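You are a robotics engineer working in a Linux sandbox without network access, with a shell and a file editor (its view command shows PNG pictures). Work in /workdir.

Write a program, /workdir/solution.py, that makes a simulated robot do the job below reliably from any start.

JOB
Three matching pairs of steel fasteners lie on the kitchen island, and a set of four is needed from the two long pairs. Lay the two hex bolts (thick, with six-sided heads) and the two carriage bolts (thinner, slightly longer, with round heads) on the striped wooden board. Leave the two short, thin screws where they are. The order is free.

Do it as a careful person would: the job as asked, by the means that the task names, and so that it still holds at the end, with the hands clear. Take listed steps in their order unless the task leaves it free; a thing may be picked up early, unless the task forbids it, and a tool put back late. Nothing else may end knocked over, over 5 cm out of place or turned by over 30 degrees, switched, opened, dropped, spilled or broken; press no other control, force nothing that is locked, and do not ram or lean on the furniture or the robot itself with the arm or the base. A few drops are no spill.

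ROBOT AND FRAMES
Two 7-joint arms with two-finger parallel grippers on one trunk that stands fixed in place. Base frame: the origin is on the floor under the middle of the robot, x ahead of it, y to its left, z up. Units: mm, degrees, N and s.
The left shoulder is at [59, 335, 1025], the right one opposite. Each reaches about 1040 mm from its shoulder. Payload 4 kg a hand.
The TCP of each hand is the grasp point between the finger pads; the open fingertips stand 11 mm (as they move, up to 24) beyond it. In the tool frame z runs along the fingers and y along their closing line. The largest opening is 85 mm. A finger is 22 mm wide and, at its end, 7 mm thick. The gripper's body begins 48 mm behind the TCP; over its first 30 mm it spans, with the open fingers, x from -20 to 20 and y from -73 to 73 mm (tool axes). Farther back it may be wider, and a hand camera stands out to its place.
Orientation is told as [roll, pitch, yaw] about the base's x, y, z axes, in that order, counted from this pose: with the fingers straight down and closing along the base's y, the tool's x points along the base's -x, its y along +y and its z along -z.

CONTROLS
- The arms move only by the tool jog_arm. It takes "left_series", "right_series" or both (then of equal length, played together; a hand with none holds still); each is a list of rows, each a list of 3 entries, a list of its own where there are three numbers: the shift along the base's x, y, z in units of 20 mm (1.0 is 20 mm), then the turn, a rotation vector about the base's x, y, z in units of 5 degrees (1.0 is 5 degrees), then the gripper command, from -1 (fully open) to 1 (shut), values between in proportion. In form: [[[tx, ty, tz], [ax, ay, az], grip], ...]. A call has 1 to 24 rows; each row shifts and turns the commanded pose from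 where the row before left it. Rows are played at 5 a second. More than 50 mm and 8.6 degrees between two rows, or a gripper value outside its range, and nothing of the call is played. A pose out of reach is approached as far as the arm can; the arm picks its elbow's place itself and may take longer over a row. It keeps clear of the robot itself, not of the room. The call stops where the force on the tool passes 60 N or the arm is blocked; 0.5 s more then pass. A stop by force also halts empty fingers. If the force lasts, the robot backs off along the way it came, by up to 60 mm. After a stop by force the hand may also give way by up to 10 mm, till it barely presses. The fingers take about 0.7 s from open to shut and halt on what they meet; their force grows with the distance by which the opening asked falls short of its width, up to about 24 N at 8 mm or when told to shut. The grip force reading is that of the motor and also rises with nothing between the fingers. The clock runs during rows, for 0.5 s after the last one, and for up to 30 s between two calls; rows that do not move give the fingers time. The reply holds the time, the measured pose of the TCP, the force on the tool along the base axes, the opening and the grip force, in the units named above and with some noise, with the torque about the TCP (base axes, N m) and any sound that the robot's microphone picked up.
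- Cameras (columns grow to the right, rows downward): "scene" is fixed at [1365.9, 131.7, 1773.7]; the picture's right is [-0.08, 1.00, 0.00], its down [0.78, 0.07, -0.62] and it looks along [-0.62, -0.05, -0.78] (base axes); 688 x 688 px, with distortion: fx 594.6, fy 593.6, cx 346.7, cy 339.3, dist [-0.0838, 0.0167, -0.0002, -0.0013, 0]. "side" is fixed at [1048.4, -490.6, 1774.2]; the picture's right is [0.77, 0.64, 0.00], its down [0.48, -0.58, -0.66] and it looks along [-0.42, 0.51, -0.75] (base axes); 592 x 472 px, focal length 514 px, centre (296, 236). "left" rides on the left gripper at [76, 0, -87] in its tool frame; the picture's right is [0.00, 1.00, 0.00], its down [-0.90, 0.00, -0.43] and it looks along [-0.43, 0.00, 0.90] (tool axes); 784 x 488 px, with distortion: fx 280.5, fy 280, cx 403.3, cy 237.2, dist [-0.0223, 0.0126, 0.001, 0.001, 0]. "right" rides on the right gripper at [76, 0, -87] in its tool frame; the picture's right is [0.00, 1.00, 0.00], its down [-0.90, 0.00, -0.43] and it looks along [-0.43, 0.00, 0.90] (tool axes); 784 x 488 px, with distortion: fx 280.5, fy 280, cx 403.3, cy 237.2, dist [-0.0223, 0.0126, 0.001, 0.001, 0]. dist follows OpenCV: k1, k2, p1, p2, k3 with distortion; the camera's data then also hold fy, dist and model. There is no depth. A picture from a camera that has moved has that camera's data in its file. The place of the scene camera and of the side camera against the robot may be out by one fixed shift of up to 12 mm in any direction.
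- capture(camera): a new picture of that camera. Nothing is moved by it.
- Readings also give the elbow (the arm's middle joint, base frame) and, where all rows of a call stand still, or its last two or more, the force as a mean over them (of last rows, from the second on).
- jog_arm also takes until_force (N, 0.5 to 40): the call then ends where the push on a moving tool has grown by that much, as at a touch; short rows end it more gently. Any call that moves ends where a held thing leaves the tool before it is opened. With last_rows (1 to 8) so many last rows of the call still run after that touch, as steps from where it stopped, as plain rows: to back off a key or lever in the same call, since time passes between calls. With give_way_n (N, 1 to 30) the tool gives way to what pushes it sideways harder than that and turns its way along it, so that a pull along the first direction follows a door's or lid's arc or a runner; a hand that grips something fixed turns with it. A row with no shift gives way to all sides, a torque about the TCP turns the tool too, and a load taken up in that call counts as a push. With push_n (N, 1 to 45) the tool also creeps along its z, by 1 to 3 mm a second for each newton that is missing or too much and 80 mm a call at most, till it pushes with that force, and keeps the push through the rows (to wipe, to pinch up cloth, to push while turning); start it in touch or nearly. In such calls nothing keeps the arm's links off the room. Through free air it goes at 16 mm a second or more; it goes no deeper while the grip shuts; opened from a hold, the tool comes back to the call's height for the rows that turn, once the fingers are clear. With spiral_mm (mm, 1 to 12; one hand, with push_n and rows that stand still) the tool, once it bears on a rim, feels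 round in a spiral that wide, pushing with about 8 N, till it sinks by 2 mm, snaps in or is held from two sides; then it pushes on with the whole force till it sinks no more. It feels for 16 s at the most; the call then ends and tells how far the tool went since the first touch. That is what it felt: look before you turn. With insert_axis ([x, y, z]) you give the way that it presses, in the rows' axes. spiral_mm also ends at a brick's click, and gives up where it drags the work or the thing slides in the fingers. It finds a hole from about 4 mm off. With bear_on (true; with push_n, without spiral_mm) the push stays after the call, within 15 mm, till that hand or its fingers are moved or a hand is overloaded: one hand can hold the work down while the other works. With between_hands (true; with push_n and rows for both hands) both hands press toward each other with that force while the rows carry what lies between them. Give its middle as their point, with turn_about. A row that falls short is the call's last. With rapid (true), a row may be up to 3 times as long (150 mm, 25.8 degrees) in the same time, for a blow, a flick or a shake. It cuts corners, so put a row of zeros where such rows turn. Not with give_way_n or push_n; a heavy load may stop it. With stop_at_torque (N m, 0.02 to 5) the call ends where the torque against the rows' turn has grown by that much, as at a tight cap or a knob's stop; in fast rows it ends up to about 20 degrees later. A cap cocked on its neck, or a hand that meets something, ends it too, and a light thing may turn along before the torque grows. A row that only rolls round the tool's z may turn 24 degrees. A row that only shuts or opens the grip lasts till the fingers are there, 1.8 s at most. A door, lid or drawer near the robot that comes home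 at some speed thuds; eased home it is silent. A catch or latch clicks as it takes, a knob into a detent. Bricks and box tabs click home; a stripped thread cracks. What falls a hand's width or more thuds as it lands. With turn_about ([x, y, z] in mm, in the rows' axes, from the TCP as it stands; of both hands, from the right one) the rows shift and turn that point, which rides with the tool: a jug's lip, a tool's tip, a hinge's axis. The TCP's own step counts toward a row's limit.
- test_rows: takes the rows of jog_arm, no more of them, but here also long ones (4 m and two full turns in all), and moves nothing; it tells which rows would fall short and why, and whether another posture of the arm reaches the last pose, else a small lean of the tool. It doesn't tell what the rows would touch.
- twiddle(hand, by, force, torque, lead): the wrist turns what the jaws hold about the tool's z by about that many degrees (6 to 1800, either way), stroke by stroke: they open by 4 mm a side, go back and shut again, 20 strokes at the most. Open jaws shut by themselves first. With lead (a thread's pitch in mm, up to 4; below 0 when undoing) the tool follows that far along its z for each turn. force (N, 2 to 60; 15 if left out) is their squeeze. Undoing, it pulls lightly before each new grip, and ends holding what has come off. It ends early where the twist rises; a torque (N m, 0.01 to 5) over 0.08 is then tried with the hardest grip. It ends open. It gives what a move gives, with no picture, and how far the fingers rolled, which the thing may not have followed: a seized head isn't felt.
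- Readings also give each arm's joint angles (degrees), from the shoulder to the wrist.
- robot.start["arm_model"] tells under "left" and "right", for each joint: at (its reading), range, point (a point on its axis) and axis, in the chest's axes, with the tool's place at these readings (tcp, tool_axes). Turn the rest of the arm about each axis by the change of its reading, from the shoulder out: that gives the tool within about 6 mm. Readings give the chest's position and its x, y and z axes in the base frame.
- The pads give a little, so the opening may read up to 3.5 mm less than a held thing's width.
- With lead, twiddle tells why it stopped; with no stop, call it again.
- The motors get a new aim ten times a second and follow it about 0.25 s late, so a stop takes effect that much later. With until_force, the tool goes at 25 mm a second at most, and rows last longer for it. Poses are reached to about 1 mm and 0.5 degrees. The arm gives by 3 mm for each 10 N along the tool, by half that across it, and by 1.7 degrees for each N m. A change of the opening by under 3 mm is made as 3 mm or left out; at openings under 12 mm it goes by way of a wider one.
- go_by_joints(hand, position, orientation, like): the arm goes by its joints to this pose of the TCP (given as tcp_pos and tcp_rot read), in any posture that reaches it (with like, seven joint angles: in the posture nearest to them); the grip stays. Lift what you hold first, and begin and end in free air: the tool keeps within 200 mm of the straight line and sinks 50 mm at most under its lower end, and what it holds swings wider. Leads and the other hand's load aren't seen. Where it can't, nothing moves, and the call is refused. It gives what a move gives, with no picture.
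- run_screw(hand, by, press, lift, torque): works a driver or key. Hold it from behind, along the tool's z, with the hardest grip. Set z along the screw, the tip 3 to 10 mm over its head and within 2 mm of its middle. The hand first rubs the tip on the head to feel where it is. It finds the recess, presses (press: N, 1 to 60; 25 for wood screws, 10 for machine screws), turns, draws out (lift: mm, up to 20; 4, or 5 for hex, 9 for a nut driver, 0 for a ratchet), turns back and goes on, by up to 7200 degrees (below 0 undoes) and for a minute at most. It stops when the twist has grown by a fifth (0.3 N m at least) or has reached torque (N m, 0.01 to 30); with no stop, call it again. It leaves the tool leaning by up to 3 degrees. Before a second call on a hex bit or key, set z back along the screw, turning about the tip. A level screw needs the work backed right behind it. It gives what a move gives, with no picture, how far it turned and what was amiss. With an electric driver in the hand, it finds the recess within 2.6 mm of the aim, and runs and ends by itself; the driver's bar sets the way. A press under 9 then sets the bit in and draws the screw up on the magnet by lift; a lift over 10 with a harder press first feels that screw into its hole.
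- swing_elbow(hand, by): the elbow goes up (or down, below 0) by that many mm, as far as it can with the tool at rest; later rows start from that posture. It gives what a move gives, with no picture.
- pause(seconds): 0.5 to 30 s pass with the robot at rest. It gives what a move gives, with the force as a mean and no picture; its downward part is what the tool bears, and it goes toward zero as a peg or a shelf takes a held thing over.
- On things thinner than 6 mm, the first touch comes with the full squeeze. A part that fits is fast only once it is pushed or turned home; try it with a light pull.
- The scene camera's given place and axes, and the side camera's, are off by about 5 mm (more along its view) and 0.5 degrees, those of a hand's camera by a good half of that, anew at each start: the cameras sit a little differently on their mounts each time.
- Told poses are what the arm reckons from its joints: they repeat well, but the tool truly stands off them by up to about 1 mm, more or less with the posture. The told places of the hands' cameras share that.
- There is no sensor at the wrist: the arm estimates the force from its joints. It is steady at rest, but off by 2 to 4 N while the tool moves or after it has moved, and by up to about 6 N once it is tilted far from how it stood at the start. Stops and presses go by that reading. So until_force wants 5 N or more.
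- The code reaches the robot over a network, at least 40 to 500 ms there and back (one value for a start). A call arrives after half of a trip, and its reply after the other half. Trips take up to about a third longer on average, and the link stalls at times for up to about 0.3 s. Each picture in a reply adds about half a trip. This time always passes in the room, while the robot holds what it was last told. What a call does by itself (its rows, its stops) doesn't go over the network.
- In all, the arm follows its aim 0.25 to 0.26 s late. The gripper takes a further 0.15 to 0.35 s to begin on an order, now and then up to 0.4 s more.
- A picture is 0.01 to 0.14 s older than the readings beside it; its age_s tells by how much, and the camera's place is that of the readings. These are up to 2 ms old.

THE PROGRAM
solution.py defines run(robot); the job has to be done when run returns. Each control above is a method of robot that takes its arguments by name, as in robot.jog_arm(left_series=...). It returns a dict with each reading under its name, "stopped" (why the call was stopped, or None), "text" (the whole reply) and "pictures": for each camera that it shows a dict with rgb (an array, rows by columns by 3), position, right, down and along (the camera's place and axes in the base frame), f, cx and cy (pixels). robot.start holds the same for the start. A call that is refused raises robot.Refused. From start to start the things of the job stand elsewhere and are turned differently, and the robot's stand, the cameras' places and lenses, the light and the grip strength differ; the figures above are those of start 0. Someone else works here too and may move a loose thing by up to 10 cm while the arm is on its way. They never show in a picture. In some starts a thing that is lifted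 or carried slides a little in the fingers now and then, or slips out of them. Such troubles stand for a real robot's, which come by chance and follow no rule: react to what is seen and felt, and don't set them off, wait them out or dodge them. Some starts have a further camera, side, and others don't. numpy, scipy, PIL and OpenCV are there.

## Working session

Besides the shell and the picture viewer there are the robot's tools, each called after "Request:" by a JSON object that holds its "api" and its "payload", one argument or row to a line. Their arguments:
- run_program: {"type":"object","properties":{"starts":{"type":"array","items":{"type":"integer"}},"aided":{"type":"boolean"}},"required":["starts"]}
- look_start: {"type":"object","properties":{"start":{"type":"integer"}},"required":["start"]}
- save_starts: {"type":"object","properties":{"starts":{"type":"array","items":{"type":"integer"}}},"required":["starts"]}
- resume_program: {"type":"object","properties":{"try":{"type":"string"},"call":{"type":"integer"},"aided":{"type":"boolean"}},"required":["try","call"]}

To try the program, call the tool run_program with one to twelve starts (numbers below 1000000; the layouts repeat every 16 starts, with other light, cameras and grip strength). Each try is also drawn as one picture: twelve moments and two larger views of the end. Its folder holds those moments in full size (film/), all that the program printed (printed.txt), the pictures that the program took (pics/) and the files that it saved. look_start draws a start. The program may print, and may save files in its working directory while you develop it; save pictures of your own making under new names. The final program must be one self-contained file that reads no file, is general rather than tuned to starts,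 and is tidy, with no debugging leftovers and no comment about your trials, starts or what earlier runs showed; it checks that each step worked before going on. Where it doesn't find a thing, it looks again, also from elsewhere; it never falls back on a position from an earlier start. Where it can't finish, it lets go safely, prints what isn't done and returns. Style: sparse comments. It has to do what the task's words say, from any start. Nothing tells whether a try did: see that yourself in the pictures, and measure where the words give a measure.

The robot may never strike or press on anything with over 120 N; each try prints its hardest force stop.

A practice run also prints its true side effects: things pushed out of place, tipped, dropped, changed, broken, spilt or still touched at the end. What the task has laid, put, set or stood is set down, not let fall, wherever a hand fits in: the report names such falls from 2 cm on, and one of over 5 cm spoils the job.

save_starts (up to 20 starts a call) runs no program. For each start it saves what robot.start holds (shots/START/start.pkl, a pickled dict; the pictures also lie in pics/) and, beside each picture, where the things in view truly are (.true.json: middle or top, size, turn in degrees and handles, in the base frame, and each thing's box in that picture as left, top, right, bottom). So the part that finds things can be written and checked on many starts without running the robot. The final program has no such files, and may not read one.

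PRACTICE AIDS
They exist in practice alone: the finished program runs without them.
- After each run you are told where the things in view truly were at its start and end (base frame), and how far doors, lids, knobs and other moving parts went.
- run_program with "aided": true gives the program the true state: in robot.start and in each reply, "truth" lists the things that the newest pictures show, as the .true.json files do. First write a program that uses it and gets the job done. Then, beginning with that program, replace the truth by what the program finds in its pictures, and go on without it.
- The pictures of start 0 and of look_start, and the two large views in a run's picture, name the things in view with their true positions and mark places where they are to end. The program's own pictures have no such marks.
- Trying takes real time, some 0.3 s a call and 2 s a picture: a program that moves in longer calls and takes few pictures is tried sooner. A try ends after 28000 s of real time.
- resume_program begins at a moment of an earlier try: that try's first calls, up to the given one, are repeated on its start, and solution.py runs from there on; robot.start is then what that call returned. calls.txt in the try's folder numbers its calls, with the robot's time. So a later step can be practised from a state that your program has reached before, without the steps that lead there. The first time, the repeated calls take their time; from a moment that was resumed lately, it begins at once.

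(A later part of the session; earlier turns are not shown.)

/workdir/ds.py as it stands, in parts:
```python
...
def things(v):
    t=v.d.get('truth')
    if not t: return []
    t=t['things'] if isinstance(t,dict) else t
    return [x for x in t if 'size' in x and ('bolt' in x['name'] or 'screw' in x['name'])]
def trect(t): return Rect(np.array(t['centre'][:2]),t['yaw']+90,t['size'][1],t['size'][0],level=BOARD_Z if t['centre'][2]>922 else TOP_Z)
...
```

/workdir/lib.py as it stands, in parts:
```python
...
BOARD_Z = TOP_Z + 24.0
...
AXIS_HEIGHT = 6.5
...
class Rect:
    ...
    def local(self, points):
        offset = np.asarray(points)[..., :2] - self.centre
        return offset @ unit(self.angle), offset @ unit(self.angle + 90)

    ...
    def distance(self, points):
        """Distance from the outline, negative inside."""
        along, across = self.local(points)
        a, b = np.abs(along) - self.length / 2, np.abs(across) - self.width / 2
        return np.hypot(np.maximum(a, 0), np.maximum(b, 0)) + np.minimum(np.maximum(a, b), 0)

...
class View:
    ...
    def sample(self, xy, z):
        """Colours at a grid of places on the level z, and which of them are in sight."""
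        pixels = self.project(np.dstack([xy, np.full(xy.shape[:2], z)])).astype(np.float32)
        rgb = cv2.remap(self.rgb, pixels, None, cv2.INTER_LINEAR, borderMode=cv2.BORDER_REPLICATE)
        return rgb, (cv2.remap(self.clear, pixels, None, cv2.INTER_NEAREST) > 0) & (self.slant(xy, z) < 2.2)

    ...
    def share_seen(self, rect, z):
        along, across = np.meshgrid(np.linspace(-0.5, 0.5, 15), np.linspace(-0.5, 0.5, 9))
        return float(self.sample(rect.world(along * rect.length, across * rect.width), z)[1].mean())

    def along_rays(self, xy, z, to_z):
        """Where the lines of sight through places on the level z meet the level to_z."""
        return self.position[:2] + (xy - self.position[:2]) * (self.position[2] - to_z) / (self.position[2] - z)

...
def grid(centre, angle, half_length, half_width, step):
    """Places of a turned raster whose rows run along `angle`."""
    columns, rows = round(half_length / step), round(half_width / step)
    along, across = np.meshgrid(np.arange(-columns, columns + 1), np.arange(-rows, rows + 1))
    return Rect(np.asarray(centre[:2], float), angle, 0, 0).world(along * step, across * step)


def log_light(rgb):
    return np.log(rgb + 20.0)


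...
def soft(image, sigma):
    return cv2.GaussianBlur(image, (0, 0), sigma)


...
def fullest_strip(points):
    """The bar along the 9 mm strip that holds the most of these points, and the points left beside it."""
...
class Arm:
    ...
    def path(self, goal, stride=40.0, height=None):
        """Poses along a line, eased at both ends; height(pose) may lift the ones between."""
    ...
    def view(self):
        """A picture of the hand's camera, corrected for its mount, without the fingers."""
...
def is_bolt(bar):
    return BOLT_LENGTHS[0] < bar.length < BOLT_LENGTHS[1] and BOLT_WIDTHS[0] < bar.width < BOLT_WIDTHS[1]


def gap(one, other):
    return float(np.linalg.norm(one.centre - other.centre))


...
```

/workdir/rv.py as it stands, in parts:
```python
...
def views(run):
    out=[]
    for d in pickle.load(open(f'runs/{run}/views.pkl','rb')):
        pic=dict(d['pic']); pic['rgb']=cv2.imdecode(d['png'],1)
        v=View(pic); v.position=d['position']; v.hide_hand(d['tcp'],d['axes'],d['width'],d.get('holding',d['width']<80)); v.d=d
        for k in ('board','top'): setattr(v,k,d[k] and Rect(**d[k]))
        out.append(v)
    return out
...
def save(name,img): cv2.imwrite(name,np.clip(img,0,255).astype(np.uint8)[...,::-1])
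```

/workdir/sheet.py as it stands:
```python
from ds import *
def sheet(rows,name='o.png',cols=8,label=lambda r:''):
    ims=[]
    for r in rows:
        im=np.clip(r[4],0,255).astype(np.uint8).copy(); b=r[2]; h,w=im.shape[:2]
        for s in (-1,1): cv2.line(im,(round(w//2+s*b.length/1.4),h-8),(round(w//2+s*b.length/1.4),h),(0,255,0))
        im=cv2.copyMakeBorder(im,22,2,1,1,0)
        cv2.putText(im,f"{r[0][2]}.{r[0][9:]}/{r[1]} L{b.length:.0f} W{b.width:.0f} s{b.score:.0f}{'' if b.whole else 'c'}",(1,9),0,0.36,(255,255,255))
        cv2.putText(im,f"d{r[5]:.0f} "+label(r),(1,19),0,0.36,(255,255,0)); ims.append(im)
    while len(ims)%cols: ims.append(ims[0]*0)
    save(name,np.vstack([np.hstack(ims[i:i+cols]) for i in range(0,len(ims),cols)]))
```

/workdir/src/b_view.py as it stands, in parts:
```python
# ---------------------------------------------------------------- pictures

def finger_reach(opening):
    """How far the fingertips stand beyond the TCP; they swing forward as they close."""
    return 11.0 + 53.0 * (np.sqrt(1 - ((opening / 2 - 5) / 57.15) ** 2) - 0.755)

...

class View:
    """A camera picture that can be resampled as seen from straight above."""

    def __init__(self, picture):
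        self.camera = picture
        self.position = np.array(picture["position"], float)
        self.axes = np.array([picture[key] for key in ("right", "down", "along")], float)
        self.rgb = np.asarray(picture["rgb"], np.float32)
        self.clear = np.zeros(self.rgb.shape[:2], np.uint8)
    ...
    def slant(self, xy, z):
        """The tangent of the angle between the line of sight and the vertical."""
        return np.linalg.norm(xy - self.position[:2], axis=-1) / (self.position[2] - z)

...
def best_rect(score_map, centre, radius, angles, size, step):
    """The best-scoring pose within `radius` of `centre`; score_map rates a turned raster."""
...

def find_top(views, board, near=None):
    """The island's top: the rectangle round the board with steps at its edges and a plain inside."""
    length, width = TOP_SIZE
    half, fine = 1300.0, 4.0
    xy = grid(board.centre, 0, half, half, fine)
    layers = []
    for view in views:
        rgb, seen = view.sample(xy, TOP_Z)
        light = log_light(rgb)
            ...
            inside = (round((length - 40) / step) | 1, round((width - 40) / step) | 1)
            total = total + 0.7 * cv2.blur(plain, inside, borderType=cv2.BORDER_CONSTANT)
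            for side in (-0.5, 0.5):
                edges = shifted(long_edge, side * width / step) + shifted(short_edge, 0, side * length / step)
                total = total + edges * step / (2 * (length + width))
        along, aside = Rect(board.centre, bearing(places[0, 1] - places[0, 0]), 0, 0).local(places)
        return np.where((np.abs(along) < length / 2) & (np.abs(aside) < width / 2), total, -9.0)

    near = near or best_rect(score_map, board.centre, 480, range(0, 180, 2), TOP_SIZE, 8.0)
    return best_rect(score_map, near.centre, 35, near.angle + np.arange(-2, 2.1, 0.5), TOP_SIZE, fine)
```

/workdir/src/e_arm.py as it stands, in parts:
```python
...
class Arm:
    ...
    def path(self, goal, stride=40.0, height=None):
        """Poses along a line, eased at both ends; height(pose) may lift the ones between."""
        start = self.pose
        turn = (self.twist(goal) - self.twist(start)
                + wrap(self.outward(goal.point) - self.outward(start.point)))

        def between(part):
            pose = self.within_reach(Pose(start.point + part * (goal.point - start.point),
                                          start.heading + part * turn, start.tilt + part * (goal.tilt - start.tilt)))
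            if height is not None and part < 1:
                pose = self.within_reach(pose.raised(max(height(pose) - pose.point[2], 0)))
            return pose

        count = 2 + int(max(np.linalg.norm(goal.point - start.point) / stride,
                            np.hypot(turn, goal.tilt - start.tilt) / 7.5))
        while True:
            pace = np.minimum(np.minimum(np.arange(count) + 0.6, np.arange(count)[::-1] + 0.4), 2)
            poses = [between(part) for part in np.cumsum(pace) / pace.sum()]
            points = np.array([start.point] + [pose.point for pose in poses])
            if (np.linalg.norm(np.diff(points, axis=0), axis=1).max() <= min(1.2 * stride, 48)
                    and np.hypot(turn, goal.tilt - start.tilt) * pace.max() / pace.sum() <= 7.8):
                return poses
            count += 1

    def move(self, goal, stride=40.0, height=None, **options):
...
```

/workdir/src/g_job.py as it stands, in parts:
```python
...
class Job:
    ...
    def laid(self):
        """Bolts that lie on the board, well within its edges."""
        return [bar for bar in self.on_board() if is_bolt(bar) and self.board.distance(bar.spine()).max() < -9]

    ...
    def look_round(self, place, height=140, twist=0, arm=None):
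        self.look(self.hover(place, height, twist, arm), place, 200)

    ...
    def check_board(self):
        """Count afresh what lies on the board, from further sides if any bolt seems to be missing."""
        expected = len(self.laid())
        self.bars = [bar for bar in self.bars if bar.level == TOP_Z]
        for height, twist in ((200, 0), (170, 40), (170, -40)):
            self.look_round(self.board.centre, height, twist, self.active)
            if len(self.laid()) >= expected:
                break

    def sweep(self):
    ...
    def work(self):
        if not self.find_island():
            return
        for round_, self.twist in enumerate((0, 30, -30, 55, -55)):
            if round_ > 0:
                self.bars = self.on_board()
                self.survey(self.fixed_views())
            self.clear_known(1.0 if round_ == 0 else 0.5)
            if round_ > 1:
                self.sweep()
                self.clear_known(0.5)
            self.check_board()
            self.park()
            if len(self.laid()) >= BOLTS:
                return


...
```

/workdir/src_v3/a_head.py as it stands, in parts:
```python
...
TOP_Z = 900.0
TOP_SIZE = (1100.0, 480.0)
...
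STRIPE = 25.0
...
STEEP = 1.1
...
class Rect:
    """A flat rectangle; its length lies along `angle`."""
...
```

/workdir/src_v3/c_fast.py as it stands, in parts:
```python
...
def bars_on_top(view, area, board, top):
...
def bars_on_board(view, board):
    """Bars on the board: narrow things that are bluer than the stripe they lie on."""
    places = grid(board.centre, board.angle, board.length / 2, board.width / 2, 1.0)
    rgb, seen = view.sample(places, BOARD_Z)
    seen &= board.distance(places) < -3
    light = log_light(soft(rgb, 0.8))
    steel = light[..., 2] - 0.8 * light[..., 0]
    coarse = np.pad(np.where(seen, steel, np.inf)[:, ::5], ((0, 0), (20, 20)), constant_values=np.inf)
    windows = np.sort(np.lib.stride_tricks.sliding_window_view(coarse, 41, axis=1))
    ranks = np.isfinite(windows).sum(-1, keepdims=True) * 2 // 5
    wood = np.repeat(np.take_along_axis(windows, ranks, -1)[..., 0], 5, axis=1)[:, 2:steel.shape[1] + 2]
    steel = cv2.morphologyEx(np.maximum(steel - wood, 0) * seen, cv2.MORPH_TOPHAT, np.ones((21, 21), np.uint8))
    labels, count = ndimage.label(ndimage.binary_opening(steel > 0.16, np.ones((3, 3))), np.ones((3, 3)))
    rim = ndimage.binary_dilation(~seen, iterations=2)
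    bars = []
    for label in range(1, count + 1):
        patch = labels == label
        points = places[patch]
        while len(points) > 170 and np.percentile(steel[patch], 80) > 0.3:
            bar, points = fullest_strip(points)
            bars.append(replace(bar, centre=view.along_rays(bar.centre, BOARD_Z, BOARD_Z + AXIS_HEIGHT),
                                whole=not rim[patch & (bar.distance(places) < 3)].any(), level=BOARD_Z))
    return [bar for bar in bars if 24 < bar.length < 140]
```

```bash
cd /workdir && cat rv.py; echo ------; cat ds.py; echo -----; cat t_ob.py; echo ----; cat t_ds.py; grep -n " view " runs/020_start8/trace.txt | sed -n 18,26p | cut -c1-80
```

```text
import pickle, numpy as np, cv2, re, glob, os
from lib import *
def views(run):
    out=[]
    for d in pickle.load(open(f'runs/{run}/views.pkl','rb')):
        pic=dict(d['pic']); pic['rgb']=cv2.imdecode(d['png'],1)
        v=View(pic); v.position=d['position']; v.hide_hand(d['tcp'],d['axes'],d['width'],d.get('holding',d['width']<80)); v.d=d
        for k in ('board','top'): setattr(v,k,d[k] and Rect(**d[k]))
        out.append(v)
    return out
def f(x):
    if isinstance(x,(list,tuple)): return '['+' '.join(f(y) for y in x)+']'
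    if x is None: return 'None'
    return f"<{x.centre[0]:.0f},{x.centre[1]:.0f} a{x.angle:.1f} L{x.length:.0f} W{x.width:.0f} s{x.score:.2g}{'' if x.whole else ' cut'}{' B' if x.level>910 else ''}>"
def save(name,img): cv2.imwrite(name,np.clip(img,0,255).astype(np.uint8)[...,::-1])
------
from rv import *
import sys
def things(v):
    t=v.d.get('truth')
    if not t: return []
    t=t['things'] if isinstance(t,dict) else t
    return [x for x in t if 'size' in x and ('bolt' in x['name'] or 'screw' in x['name'])]
def trect(t): return Rect(np.array(t['centre'][:2]),t['yaw']+90,t['size'][1],t['size'][0],level=BOARD_Z if t['centre'][2]>922 else TOP_Z)
def match(bar,T):
    for t in T:
        r=trect(t)
        if r.distance(bar.centre)<2 and abs(wrap(r.angle-bar.angle,180))<25 and r.level==bar.level: return t
-----
from sheet import *
import time
from multiprocessing import Pool
def job(run):
    out=[];miss=[]
    for i,v in enumerate(views(run)):
        if v.share_seen(v.board,BOARD_Z)<=0.25: continue
        T=things(v); bars=bars_on_board(v,v.board)
        for b in bars:
            rgb,seen=v.sample(grid(b.centre,b.angle,55,24,0.7),b.level+AXIS_HEIGHT)
            out.append((run,i,b,match(b,T),rgb*np.where(seen,1,.6)[...,None],0))
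        for t in T:
            r=trect(t)
            if r.level==BOARD_Z and t['centre'][2]<936 and v.share_seen(replace(r,length=r.length+20,width=25),BOARD_Z)==1 and not any(match(b,[t]) and is_bolt(b) for b in bars):
                rgb,seen=v.sample(grid(r.centre,r.angle,55,24,0.7),r.level+AXIS_HEIGHT)
                miss.append((run,i,r,t,rgb,-1))
    return out,miss
runs=[os.path.basename(r) for p in sys.argv[1:] for r in sorted(glob.glob('runs/'+p+'_*'))]
R=Pool(2).map(job,runs); res=sum([r[0] for r in R],[]); miss=sum([r[1] for r in R],[])
T=[r for r in res if r[3] is not None]; F=[r for r in res if r[3] is None]
for k in ('hex','car'):
    X=[r for r in T if r[3]['name'][:3]==k and r[2].whole]
    print(k,len(X),'L',np.percentile([r[2].length for r in X],[0,5,50,95,100]).round(),'W',np.percentile([r[2].width for r in X],[0,5,50,95,100]).round(),'err',np.percentile([gap(r[2],trect(r[3])) for r in X],[50,95,100]).round(1),'ang',np.percentile([abs(wrap(r[2].angle-trect(r[3]).angle,180)) for r in X],[50,95,100]).round(1))
print('false',len(F),sum(is_bolt(r[2]) for r in F),'missed',len(miss))
if F+miss: sheet((miss+F)[:64])
----
from ds import *
from multiprocessing import Pool
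def job(run):
    out=[]
    for i,v in enumerate(views(run)):
        T=things(v); c=v.d['tcp'][:2]+ (v.d['axes'][:2,2]*(v.d['tcp'][2]-900)*0.6)
        bars=[b for b in bars_on_top(v,Rect(c,0,340,340),v.board) if v.top.distance(b.centre)<20]
        if v.share_seen(v.board,BOARD_Z)>0.25: bars+=bars_on_board(v,v.board)
        for b in bars:
            rgb,seen=v.sample(grid(b.centre,b.angle,55,24,0.7),b.level+AXIS_HEIGHT)
            out.append((run,i,b,match(b,T),rgb*np.where(seen,1,.6)[...,None],v.top.distance(b.centre)))
    return out
if __name__=='__main__':
    runs=[os.path.basename(r) for p in sys.argv[1:] for r in sorted(glob.glob('runs/'+p+'_*'))]
    res=sum(Pool(2).map(job,runs),[]); pickle.dump(res,open('ds.pkl','wb'))
    print(len(res),sum(r[3] is None for r in res),sum(r[3] is None and is_bolt(r[2]) for r in res))
66: 132.6 view 17  l [556. 283. 954.] [-2.5, 26.1, -4.6, 91.3, -6.4, 56.4, 52.6]
73: 146.2 view 18  l [696.  -6. 974.] [31.9, 57.9, 10.2, 26.4, -4.3, 86.7, -23.9
78: 154.7 view 19  l [ 630.   31. 1040.] [28.7, 32.6, 2.7, 66.2, -2.6, 61.2, 2.1
80: 157.1 view 20  l [ 742.   -5. 1100.] [26.9, 35.8, 2.5, 59.8, -3.5, 44.1, 2.5
82: 160.1 view 21  l [ 743.  -71. 1069.] [47.8, 57.3, 28.5, 24.4, 6.5, 74.5, -51
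84: 164.0 view 22  l [ 796.   33. 1070.] [6.4, 59.8, -22.4, 19.3, -12.1, 77.4, 5
88: 173.6 view 23  l [ 508.    6. 1039.] [32.0, 24.2, -16.4, 81.5, 23.0, 62.3, -
90: 176.5 view 24  l [ 724.  -56. 1098.] [37.1, 46.1, -8.9, 40.1, 35.5, 67.7, -5
92: 178.3 view 25  l [ 740.  -73. 1069.] [41.6, 56.6, -4.3, 24.4, 36.9, 76.7, -5
```

```bash
cd /workdir && cat > t_b8.py <<'E'
from rv import *
V=views('020_start8'); rows=[]
for i in (20,21,22,25):
    v=V[i]; b=v.board
    places = grid(b.centre, b.angle, b.length / 2, b.width / 2, 1.0)
    rgb, seen = v.sample(places, BOARD_Z)
    light = log_light(soft(rgb, 0.8)); steel = light[..., 2] - 0.8 * light[..., 0]
    rows.append(np.hstack([cv2.resize(v.rgb,(403,251)),rgb*np.where(seen,1,.5)[...,None],np.dstack([(steel-np.percentile(steel,5))*250]*3)]))
save('o.png',cv2.resize(np.vstack(rows),None,fx=1.3,fy=1.3))
E
python3 t_b8.py
```

```text
(no output)
```

View /workdir/o.png

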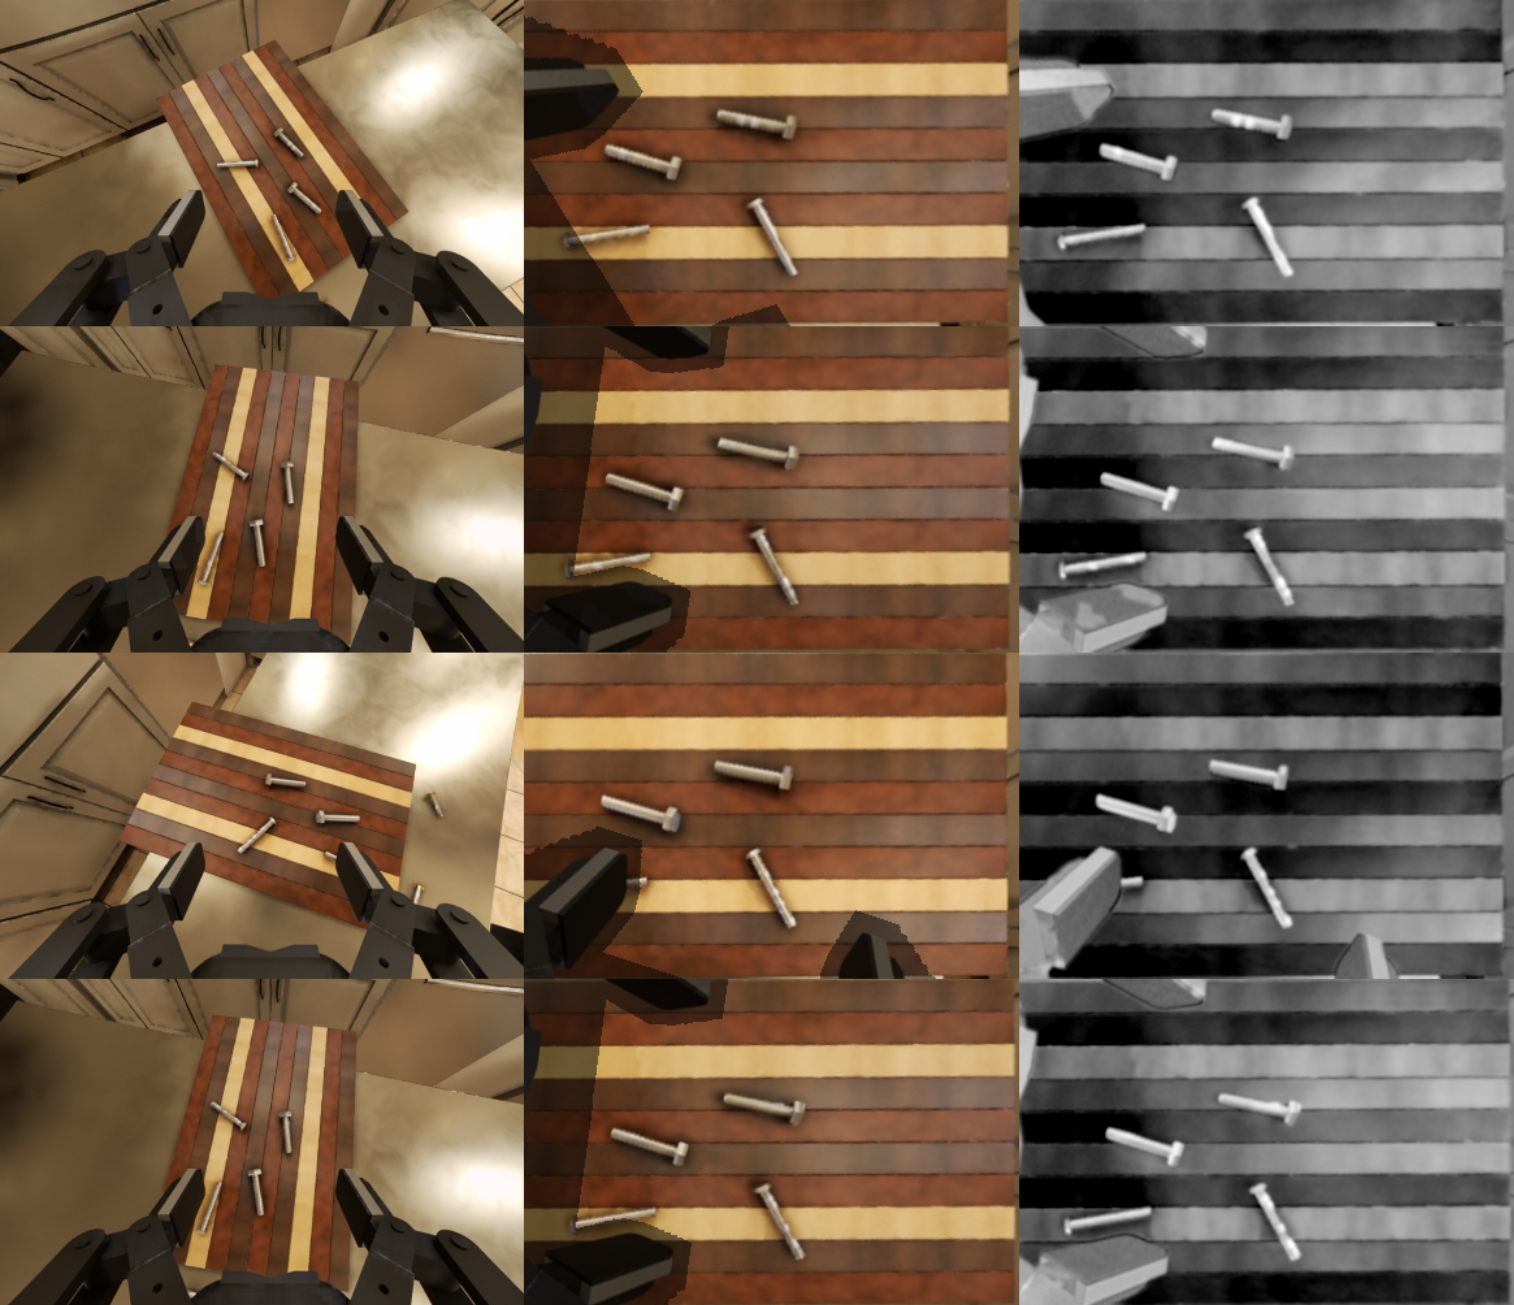

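```bash
cd /workdir && cat sheet.py; ls runs | sed 's/_.*//' | uniq -c | tr '\n' ' '; time python3 t_ob.py 019 020 018 013 012
```

```text
from ds import *
def sheet(rows,name='o.png',cols=8,label=lambda r:''):
    ims=[]
    for r in rows:
        im=np.clip(r[4],0,255).astype(np.uint8).copy(); b=r[2]; h,w=im.shape[:2]
        for s in (-1,1): cv2.line(im,(round(w//2+s*b.length/1.4),h-8),(round(w//2+s*b.length/1.4),h),(0,255,0))
        im=cv2.copyMakeBorder(im,22,2,1,1,0)
        cv2.putText(im,f"{r[0][2]}.{r[0][9:]}/{r[1]} L{b.length:.0f} W{b.width:.0f} s{b.score:.0f}{'' if b.whole else 'c'}",(1,9),0,0.36,(255,255,255))
        cv2.putText(im,f"d{r[5]:.0f} "+label(r),(1,19),0,0.36,(255,255,0)); ims.append(im)
    while len(ims)%cols: ims.append(ims[0]*0)
    save(name,np.vstack([np.hstack(ims[i:i+cols]) for i in range(0,len(ims),cols)]))
      1 003       4 004       6 005       1 006       6 007      12 008       2 009       1 010       1 011       4 012       6 013       1 014       1 015       1 016       1 017       5 018       8 019       8 020 hex 300 L [33. 59. 64. 70. 81.] W [ 6.  8. 11. 14. 16.] err [ 3.   5.9 13.4] ang [ 2.   8.5 15.9]
car 347 L [25. 65. 69. 76. 81.] W [ 5.  7.  9. 12. 16.] err [ 2.2  5.5 26.6] ang [1.1 4.  7. ]
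false 190 127 missed 131
real	0m16.342s
user	0m27.010s
sys	0m2.380s
```

```bash
cd /workdir && sed -i 's/^if F+miss: sheet((miss+F)\[:64\])/import os\nX={"m":miss,"f":F}[os.environ.get("S","m")]\nif X: sheet(X[::max(1,len(X)\/\/64)][:64])/' t_ob.py && python3 t_ob.py 019 020 && cp o.png m0.png && S=f python3 t_ob.py 019 020 && cp o.png m1.png
```

```text
hex 128 L [53. 60. 63. 67. 73.] W [ 7.  8. 11. 13. 15.] err [2.5 5.4 7.6] ang [ 1.2  6.3 11.5]
car 173 L [25. 66. 69. 74. 77.] W [ 5.  7.  9. 13. 16.] err [ 1.8  4.3 26.6] ang [1.2 3.6 7. ]
false 29 10 missed 11
hex 128 L [53. 60. 63. 67. 73.] W [ 7.  8. 11. 13. 15.] err [2.5 5.4 7.6] ang [ 1.2  6.3 11.5]
car 173 L [25. 66. 69. 74. 77.] W [ 5.  7.  9. 13. 16.] err [ 1.8  4.3 26.6] ang [1.2 3.6 7. ]
false 29 10 missed 11
```

View /workdir/m0.png

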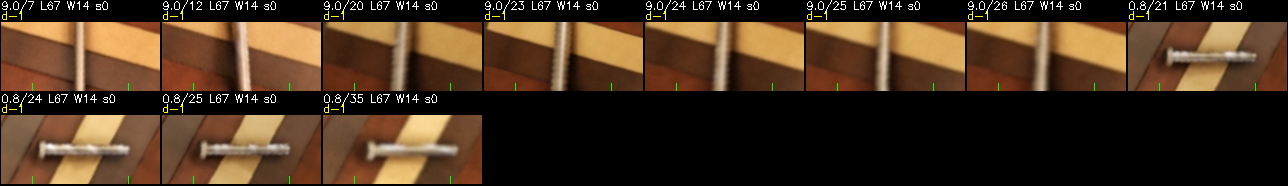

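View /workdir/m1.png

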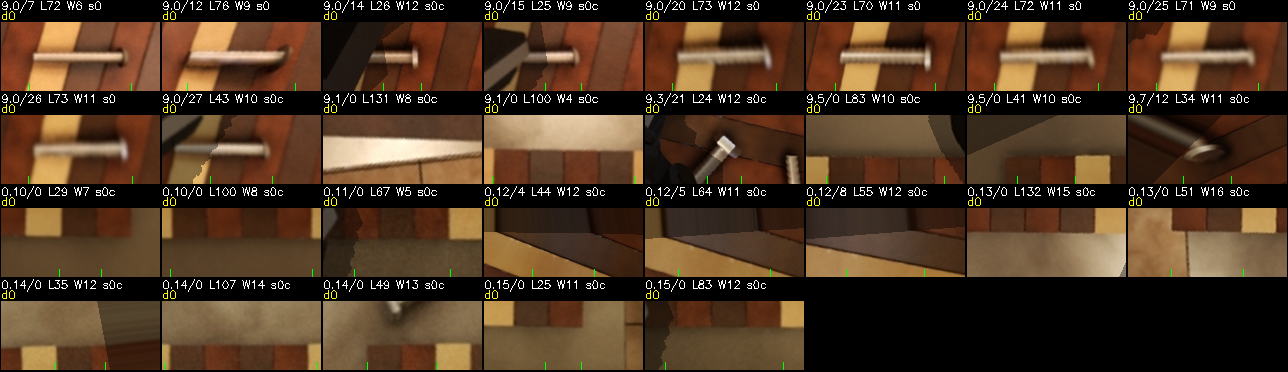

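```bash
cd /workdir && cat > t_ob2.py <<'E'
from sheet import *
from multiprocessing import Pool
import lib
def bob(view, board, mixes, thr, strong):
    places = grid(board.centre, board.angle, board.length / 2, board.width / 2, 1.0)
    rgb, seen = view.sample(places, BOARD_Z)
    seen &= board.distance(places) < -3
    light = log_light(soft(rgb, 0.8))
    out=[]
    for m in mixes:
        steel = light[..., 2] - m * light[..., 0]
        coarse = np.pad(np.where(seen, steel, np.inf)[:, ::5], ((0, 0), (20, 20)), constant_values=np.inf)
        windows = np.sort(np.lib.stride_tricks.sliding_window_view(coarse, 41, axis=1))
        ranks = np.isfinite(windows).sum(-1, keepdims=True) * 2 // 5
        wood = np.repeat(np.take_along_axis(windows, ranks, -1)[..., 0], 5, axis=1)[:, 2:steel.shape[1] + 2]
        out.append(np.maximum(steel - wood, 0) * seen)
    steel = cv2.morphologyEx(np.max(out,0), cv2.MORPH_TOPHAT, np.ones((21, 21), np.uint8))
    t = thr[0] + (thr[1]-thr[0]) * (np.abs(np.abs(board.local(places)[1]) - 62.5) < 15)
    labels, count = ndimage.label(ndimage.binary_opening(steel > t, np.ones((3, 3))), np.ones((3, 3)))
    rim = ndimage.binary_dilation(~seen, iterations=2)
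    bars = []
    for label in range(1, count + 1):
        patch = labels == label
        points = places[patch]
        while len(points) > 170 and np.percentile(steel[patch], 80) > strong:
            bar, points = fullest_strip(points)
            bars.append(replace(bar, centre=view.along_rays(bar.centre, BOARD_Z, BOARD_Z + AXIS_HEIGHT),
                                whole=not rim[patch & (bar.distance(places) < 3)].any(), level=BOARD_Z))
    return [bar for bar in bars if 24 < bar.length < 140]
VAR=[((.8,),(.16,.16),.3),((.8,),(.16,.11),.3),((.8,),(.16,.11),.25),((.8,1.0),(.16,.16),.3),((.8,1.1),(.16,.16),.3),((.9,),(.16,.16),.3),((.8,1.1),(.16,.16),.26),((.8,1.0),(.16,.13),.27)]
def job(run):
    out=[]
    for i,v in enumerate(views(run)):
        if i==0 or v.share_seen(v.board,BOARD_Z)<=0.25: continue
        T=[t for t in things(v) if 'bolt' in t['name']]
        if not T: continue
        for k,var in enumerate(VAR):
            bars=bob(v,v.board,*var)
            for b in bars:
                d=min(np.linalg.norm(b.centre-t['centre'][:2]) for t in T)
                if d>35: out.append((k,'false',is_bolt(b),b.whole,run,i))
                elif b.whole and d<8: out.append((k,'ok',b.length,b.width,d))
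            for t in T:
                r=trect(t)
                if r.level==BOARD_Z and t['centre'][2]<936 and v.board.distance(r.centre)<-40 and v.share_seen(replace(r,length=r.length+20,width=25),BOARD_Z)==1 and not any(gap(b,r)<10 and is_bolt(b) for b in bars):
                    out.append((k,'miss',run,i,f([b for b in bars if gap(b,r)<35])))
    return out
runs=[os.path.basename(r) for p in sys.argv[1:] for r in sorted(glob.glob('runs/'+p+'_*'))]
R=sum(Pool(2).map(job,runs),[])
for k,var in enumerate(VAR):
    X=[r for r in R if r[0]==k]; ok=np.array([r[2:] for r in X if r[1]=='ok']); F=[r for r in X if r[1]=='false']; M=[r for r in X if r[1]=='miss']
    print(var,len(ok),'L',np.percentile(ok[:,0],[0,50,100]).round(),'W',np.percentile(ok[:,1],[0,2,50,100]).round(1),'d',np.percentile(ok[:,2],[50,95]).round(1),'false',len(F),sum(r[2] for r in F),sum(r[2] and r[3] for r in F),'miss',len(M))
    if k in (0,7): print('   ',[m[2:] for m in M][:12])
E
time python3 t_ob2.py 019 020 018 013 012 008
```

```text
((0.8,), (0.16, 0.16), 0.3) 967 L [53. 67. 84.] W [ 3.1  6.6  9.9 16.1] d [2.4 5.5] false 16 3 0 miss 12
    [('020_start8', 21, '[<820,-8 a68.0 L29 W8 s0 B> <835,27 a70.3 L26 W8 s0 B>]'), ('020_start8', 24, '[<820,-9 a65.9 L28 W9 s0 B>]'), ('020_start8', 25, '[<819,-10 a64.2 L25 W9 s0 B>]'), ('020_start8', 35, '[<821,-5 a60.0 L31 W9 s0 B> <836,31 a70.5 L27 W8 s0 B>]'), ('013_start0', 46, '[<901,-27 a-70.5 L54 W8 s0 B>]'), ('013_start0', 71, '[<920,-119 a30.7 L27 W8 s0 cut B>]'), ('013_start0', 71, '[]'), ('013_start16', 29, '[<922,-59 a-60.3 L38 W10 s0 B>]'), ('013_start5', 34, '[<796,-10 a-11.2 L63 W14 s0 cut B> <779,-6 a-60.9 L54 W3 s0 B>]'), ('012_start9', 22, '[<759,-38 a-68.9 L57 W12 s0 B>]'), ('008_start2', 25, '[<840,23 a23.4 L52 W10 s0 B>]'), ('008_start30',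 8, '[<537,552 a28.9 L84 W11 s0 B>]')]
((0.8,), (0.16, 0.11), 0.3) 965 L [53. 67. 84.] W [ 5.4  6.8 10.  16.1] d [2.3 5.3] false 16 4 0 miss 10
((0.8,), (0.16, 0.11), 0.25) 965 L [53. 67. 84.] W [ 5.4  6.8 10.  16.1] d [2.3 5.3] false 63 20 0 miss 9
((0.8, 1.0), (0.16, 0.16), 0.3) 964 L [52. 68. 91.] W [ 5.2  7.1 10.8 17. ] d [2.2 5. ] false 16 4 0 miss 18
((0.8, 1.1), (0.16, 0.16), 0.3) 966 L [49. 68. 91.] W [ 5.6  7.5 11.5 17.4] d [2.1 5. ] false 19 4 0 miss 24
((0.9,), (0.16, 0.16), 0.3) 964 L [52. 67. 88.] W [ 3.9  6.8 10.2 16.7] d [2.3 5. ] false 13 3 0 miss 18
((0.8, 1.1), (0.16, 0.16), 0.26) 966 L [49. 68. 91.] W [ 5.6  7.5 11.5 17.4] d [2.1 5. ] false 51 14 0 miss 24
((0.8, 1.0), (0.16, 0.13), 0.27) 965 L [52. 68. 91.] W [ 5.7  7.3 10.9 17. ] d [2.2 5.1] false 39 12 0 miss 18
    [('019_start3', 21, '[<836,97 a-21.3 L83 W15 s0 cut B>]'), ('019_start7', 19, '[<861,-20 a21.5 L51 W7 s0 B> <829,-30 a-57.4 L25 W9 s0 B>]'), ('013_start0', 46, '[<901,-27 a-70.1 L53 W9 s0 B>]'), ('013_start0', 71, '[<920,-119 a31.3 L27 W9 s0 cut B>]'), ('013_start0', 71, '[]'), ('013_start11', 45, '[<805,59 a72.0 L83 W12 s0 B>]'), ('013_start11', 46, '[<806,59 a71.6 L87 W14 s0 B>]'), ('013_start11', 47, '[<805,59 a69.7 L82 W12 s0 B>]'), ('013_start11', 48, '[<807,62 a72.2 L89 W13 s0 B>]'), ('013_start11', 49, '[<805,59 a70.2 L83 W13 s0 B>]'), ('013_start16', 29, '[<922,-57 a-63.4 L41 W12 s0 B>]'), ('012_start11', 26, '[<803,59 a68.6 L84 W11 s0 B>]')]
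real	1m41.947s
user	2m53.327s
sys	0m17.473s
```

```bash
cd /workdir && python3 - <<'E'
def sub(p,a,b):
    s=open(p).read(); assert s.count(a)==1,(p,a,s.count(a)); open(p,'w').write(s.replace(a,b))
sub('src/c_fast.py',"""    labels, count = ndimage.label(ndimage.binary_opening(steel > 0.16, np.ones((3, 3))), np.ones((3, 3)))
""","""    on_pale = np.abs(np.abs(board.local(places)[1]) - 2.5 * STRIPE) < 0.6 * STRIPE
    marked = ndimage.binary_opening(steel > np.where(on_pale, 0.11, 0.16), np.ones((3, 3)))
    labels, count = ndimage.label(marked, np.ones((3, 3)))
""")
sub('src/b_view.py',"def find_top(views, board, near=None):","def find_top(views, board):")
sub('src/b_view.py',"""    near = near or best_rect(score_map, board.centre, 480, range(0, 180, 2), TOP_SIZE, 8.0)
    return best_rect(score_map, near.centre, 35, near.angle + np.arange(-2, 2.1, 0.5), TOP_SIZE, fine)
""","""    rough = best_rect(score_map, board.centre, 480, range(0, 180, 2), TOP_SIZE, 8.0)
    return best_rect(score_map, rough.centre, 35, rough.angle + np.arange(-2, 2.1, 0.5), TOP_SIZE, fine)
""")
sub('src/e_arm.py',"""        count = 2 + int(max(np.linalg.norm(goal.point - start.point) / stride,
                            np.hypot(turn, goal.tilt - start.tilt) / 7.5))
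        while True:
""","""        swing = np.hypot(turn, goal.tilt - start.tilt)
        fewest = 2 + int(max(np.linalg.norm(goal.point - start.point) / stride, swing / 7.5))
        for count in range(fewest, fewest + 120):
""")
sub('src/e_arm.py',"""                    and np.hypot(turn, goal.tilt - start.tilt) * pace.max() / pace.sum() <= 7.8):
                return poses
            count += 1
""","""                    and swing * pace.max() / pace.sum() <= 7.8):
                break
        return poses
""")
sub('src/g_job.py','''        """Count afresh what lies on the board, from further sides if any bolt seems to be missing."""
        expected = len(self.laid())
        self.bars = [bar for bar in self.bars if bar.level == TOP_Z]
        for height, twist in ((200, 0), (170, 40), (170, -40)):
            self.look_round(self.board.centre, height, twist, self.active)
            if len(self.laid()) >= expected:
                break
''','''        """Count afresh what lies on the board; from closer and from other sides if a bolt seems to be missing."""
        expected = self.laid()
        self.bars = [bar for bar in self.bars if bar.level == TOP_Z]
        for height, twist in ((200, 0), (170, 40), (170, -40)):
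            self.look_round(self.board.centre, height, twist, self.active)
            for bolt in expected:
                if len(self.laid()) < len(expected) and all(gap(bolt, seen) > 25 for seen in self.laid()):
                    self.look_round(bolt.centre, 150, twist, self.active)
            if len(self.laid()) >= len(expected):
                break
''')
sub('src/g_job.py',"""        for round_, self.twist in enumerate((0, 30, -30, 55, -55)):
""","""        for round_, twist in enumerate((0, 30, -30, 55, -55)):
            self.twist = twist
""")
sub('src/a_head.py',"""

# ---------------------------------------------------------------- pictures

""","\n\n")
sub('src/b_view.py',"class View:","# ---------------------------------------------------------------- pictures\n\nclass View:")
E
sh build.sh final && awk 'length>120{print FILENAME": "FNR": "length}' solution.py; sed -n 76,108p solution.py; python3 - <<'E'
import sys; sys.path.insert(0,'/workdir')
import os; os.chdir('/workdir')
from ds import *
L=[];B=[]
for r in sorted(glob.glob('runs/019_*')+glob.glob('runs/020_*')):
    for i,v in enumerate(views(os.path.basename(r))):
        if v.top is None: continue
        T=things(v); c=v.d['tcp'][:2]+ (v.d['axes'][:2,2]*(v.d['tcp'][2]-900)*0.6)
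        if not any('screw' in t['name'] and np.linalg.norm(c-t['centre'][:2])<220 for t in T): continue
        for b in bars_on_top(v,Rect(c,0,400,400),v.board,v.top):
            if b.score>0.33 and any('screw' in t['name'] and np.linalg.norm(b.centre-t['centre'][:2])<20 for t in T): L.append((round(b.length),b.whole and v.slant(b.centre,900)<STEEP,r[5:],i))
print(len(L),sorted(L)[-8:])
E
```

```text
        return np.hypot(np.maximum(a, 0), np.maximum(b, 0)) + np.minimum(np.maximum(a, b), 0)

    def grown(self, by):
        return replace(self, length=self.length + 2 * by, width=self.width + 2 * by)

    def spine(self):
        return self.world(np.linspace(-0.5, 0.5, 7) * self.length, np.zeros(7))


# ---------------------------------------------------------------- pictures

def finger_reach(opening):
    """How far the fingertips stand beyond the TCP; they swing forward as they close."""
    return 11.0 + 53.0 * (np.sqrt(1 - ((opening / 2 - 5) / 57.15) ** 2) - 0.755)


def hand_boxes(opening):
    """The gripper as boxes of (x, y, z) ranges in the tool frame; the fingers thicken from the tip up."""
    tip, half = finger_reach(opening), opening / 2
    boxes = [((-26, 26), (-42, 42), (-80, -48))]
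    for side in (-1, 1):
        boxes += [((-11, 11), (side * half, side * (half + 7.5 + 0.4 * rise)), (tip - rise - 6, tip - rise))
                  for rise in range(0, 30, 4)]
        boxes += [((-14, 14), (side * (half + 2), side * (half + 22)), (tip - 50, tip - 30)),
                  ((-20, 20), (side * (half - 4), side * (half + 32)), (-75, tip - 44))]
    return boxes


class View:
    """A camera picture that can be resampled as seen from straight above."""

    def __init__(self, picture):
        self.camera = picture
51 [(44, np.True_, '019_start5', 8), (44, np.True_, '019_start6', 1), (44, np.True_, '019_start6', 4), (45, np.True_, '020_start8', 23), (45, np.True_, '020_start8', 31), (46, np.False_, '019_start5', 7), (46, np.True_, '019_start6', 5), (47, np.True_, '019_start1', 13)]Traceback (most recent call last):
  File "<stdin>", line 50, in <module>
  File "<stdin>", line 2, in sub
AssertionError: ('src/a_head.py', '\n\n# ---------------------------------------------------------------- pictures\n\n', 0)
```

```bash
cd /workdir && python3 - <<'E'
a=open('src/a_head.py').read(); b=open('src/b_view.py').read()
h="# ---------------------------------------------------------------- pictures\n\n"
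print(repr(a[-120:]),repr(b[:100]))
a=a.replace(h,'').replace(h[:-1],''); b=b.replace(h,'').replace("class View:",h+"class View:")
open('src/a_head.py','w').write(a.rstrip('\n')+'\n\n\n'); open('src/b_view.py','w').write(b.lstrip('\n'))
E
sh build.sh final && sed -n 78,106p solution.py; python3 - <<'E'
import re
s=open('/workdir/solution.py').read()
print([s[:m.start()].count('\n') for m in re.finditer(r'\n{4,}',s)], [s[:m.start()].count('\n') for m in re.finditer(r'[^\n]\n\n?(def |class |@)',s) if not re.search(r'(^|\n)(#|@)[^\n]*$',s[:m.start()+1])])
E
md5sum solution.py; cp solution.py final_a.py
```

```text
'width + 2 * by)\n\n    def spine(self):\n        return self.world(np.linspace(-0.5, 0.5, 7) * self.length, np.zeros(7))\n\n\n' '# ---------------------------------------------------------------- pictures\n\ndef finger_reach(openin'
    def grown(self, by):
        return replace(self, length=self.length + 2 * by, width=self.width + 2 * by)

    def spine(self):
        return self.world(np.linspace(-0.5, 0.5, 7) * self.length, np.zeros(7))


def finger_reach(opening):
    """How far the fingertips stand beyond the TCP; they swing forward as they close."""
    return 11.0 + 53.0 * (np.sqrt(1 - ((opening / 2 - 5) / 57.15) ** 2) - 0.755)


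def hand_boxes(opening):
    """The gripper as boxes of (x, y, z) ranges in the tool frame; the fingers thicken from the tip up."""
    tip, half = finger_reach(opening), opening / 2
    boxes = [((-26, 26), (-42, 42), (-80, -48))]
    for side in (-1, 1):
        boxes += [((-11, 11), (side * half, side * (half + 7.5 + 0.4 * rise)), (tip - rise - 6, tip - rise))
                  for rise in range(0, 30, 4)]
        boxes += [((-14, 14), (side * (half + 2), side * (half + 22)), (tip - 50, tip - 30)),
                  ((-20, 20), (side * (half - 4), side * (half + 32)), (-75, tip - 44))]
    return boxes


# ---------------------------------------------------------------- pictures

class View:
    """A camera picture that can be resampled as seen from straight above."""

[] []
5f083e4537c2739a8109d5d0ad4d9cc0  solution.py
```

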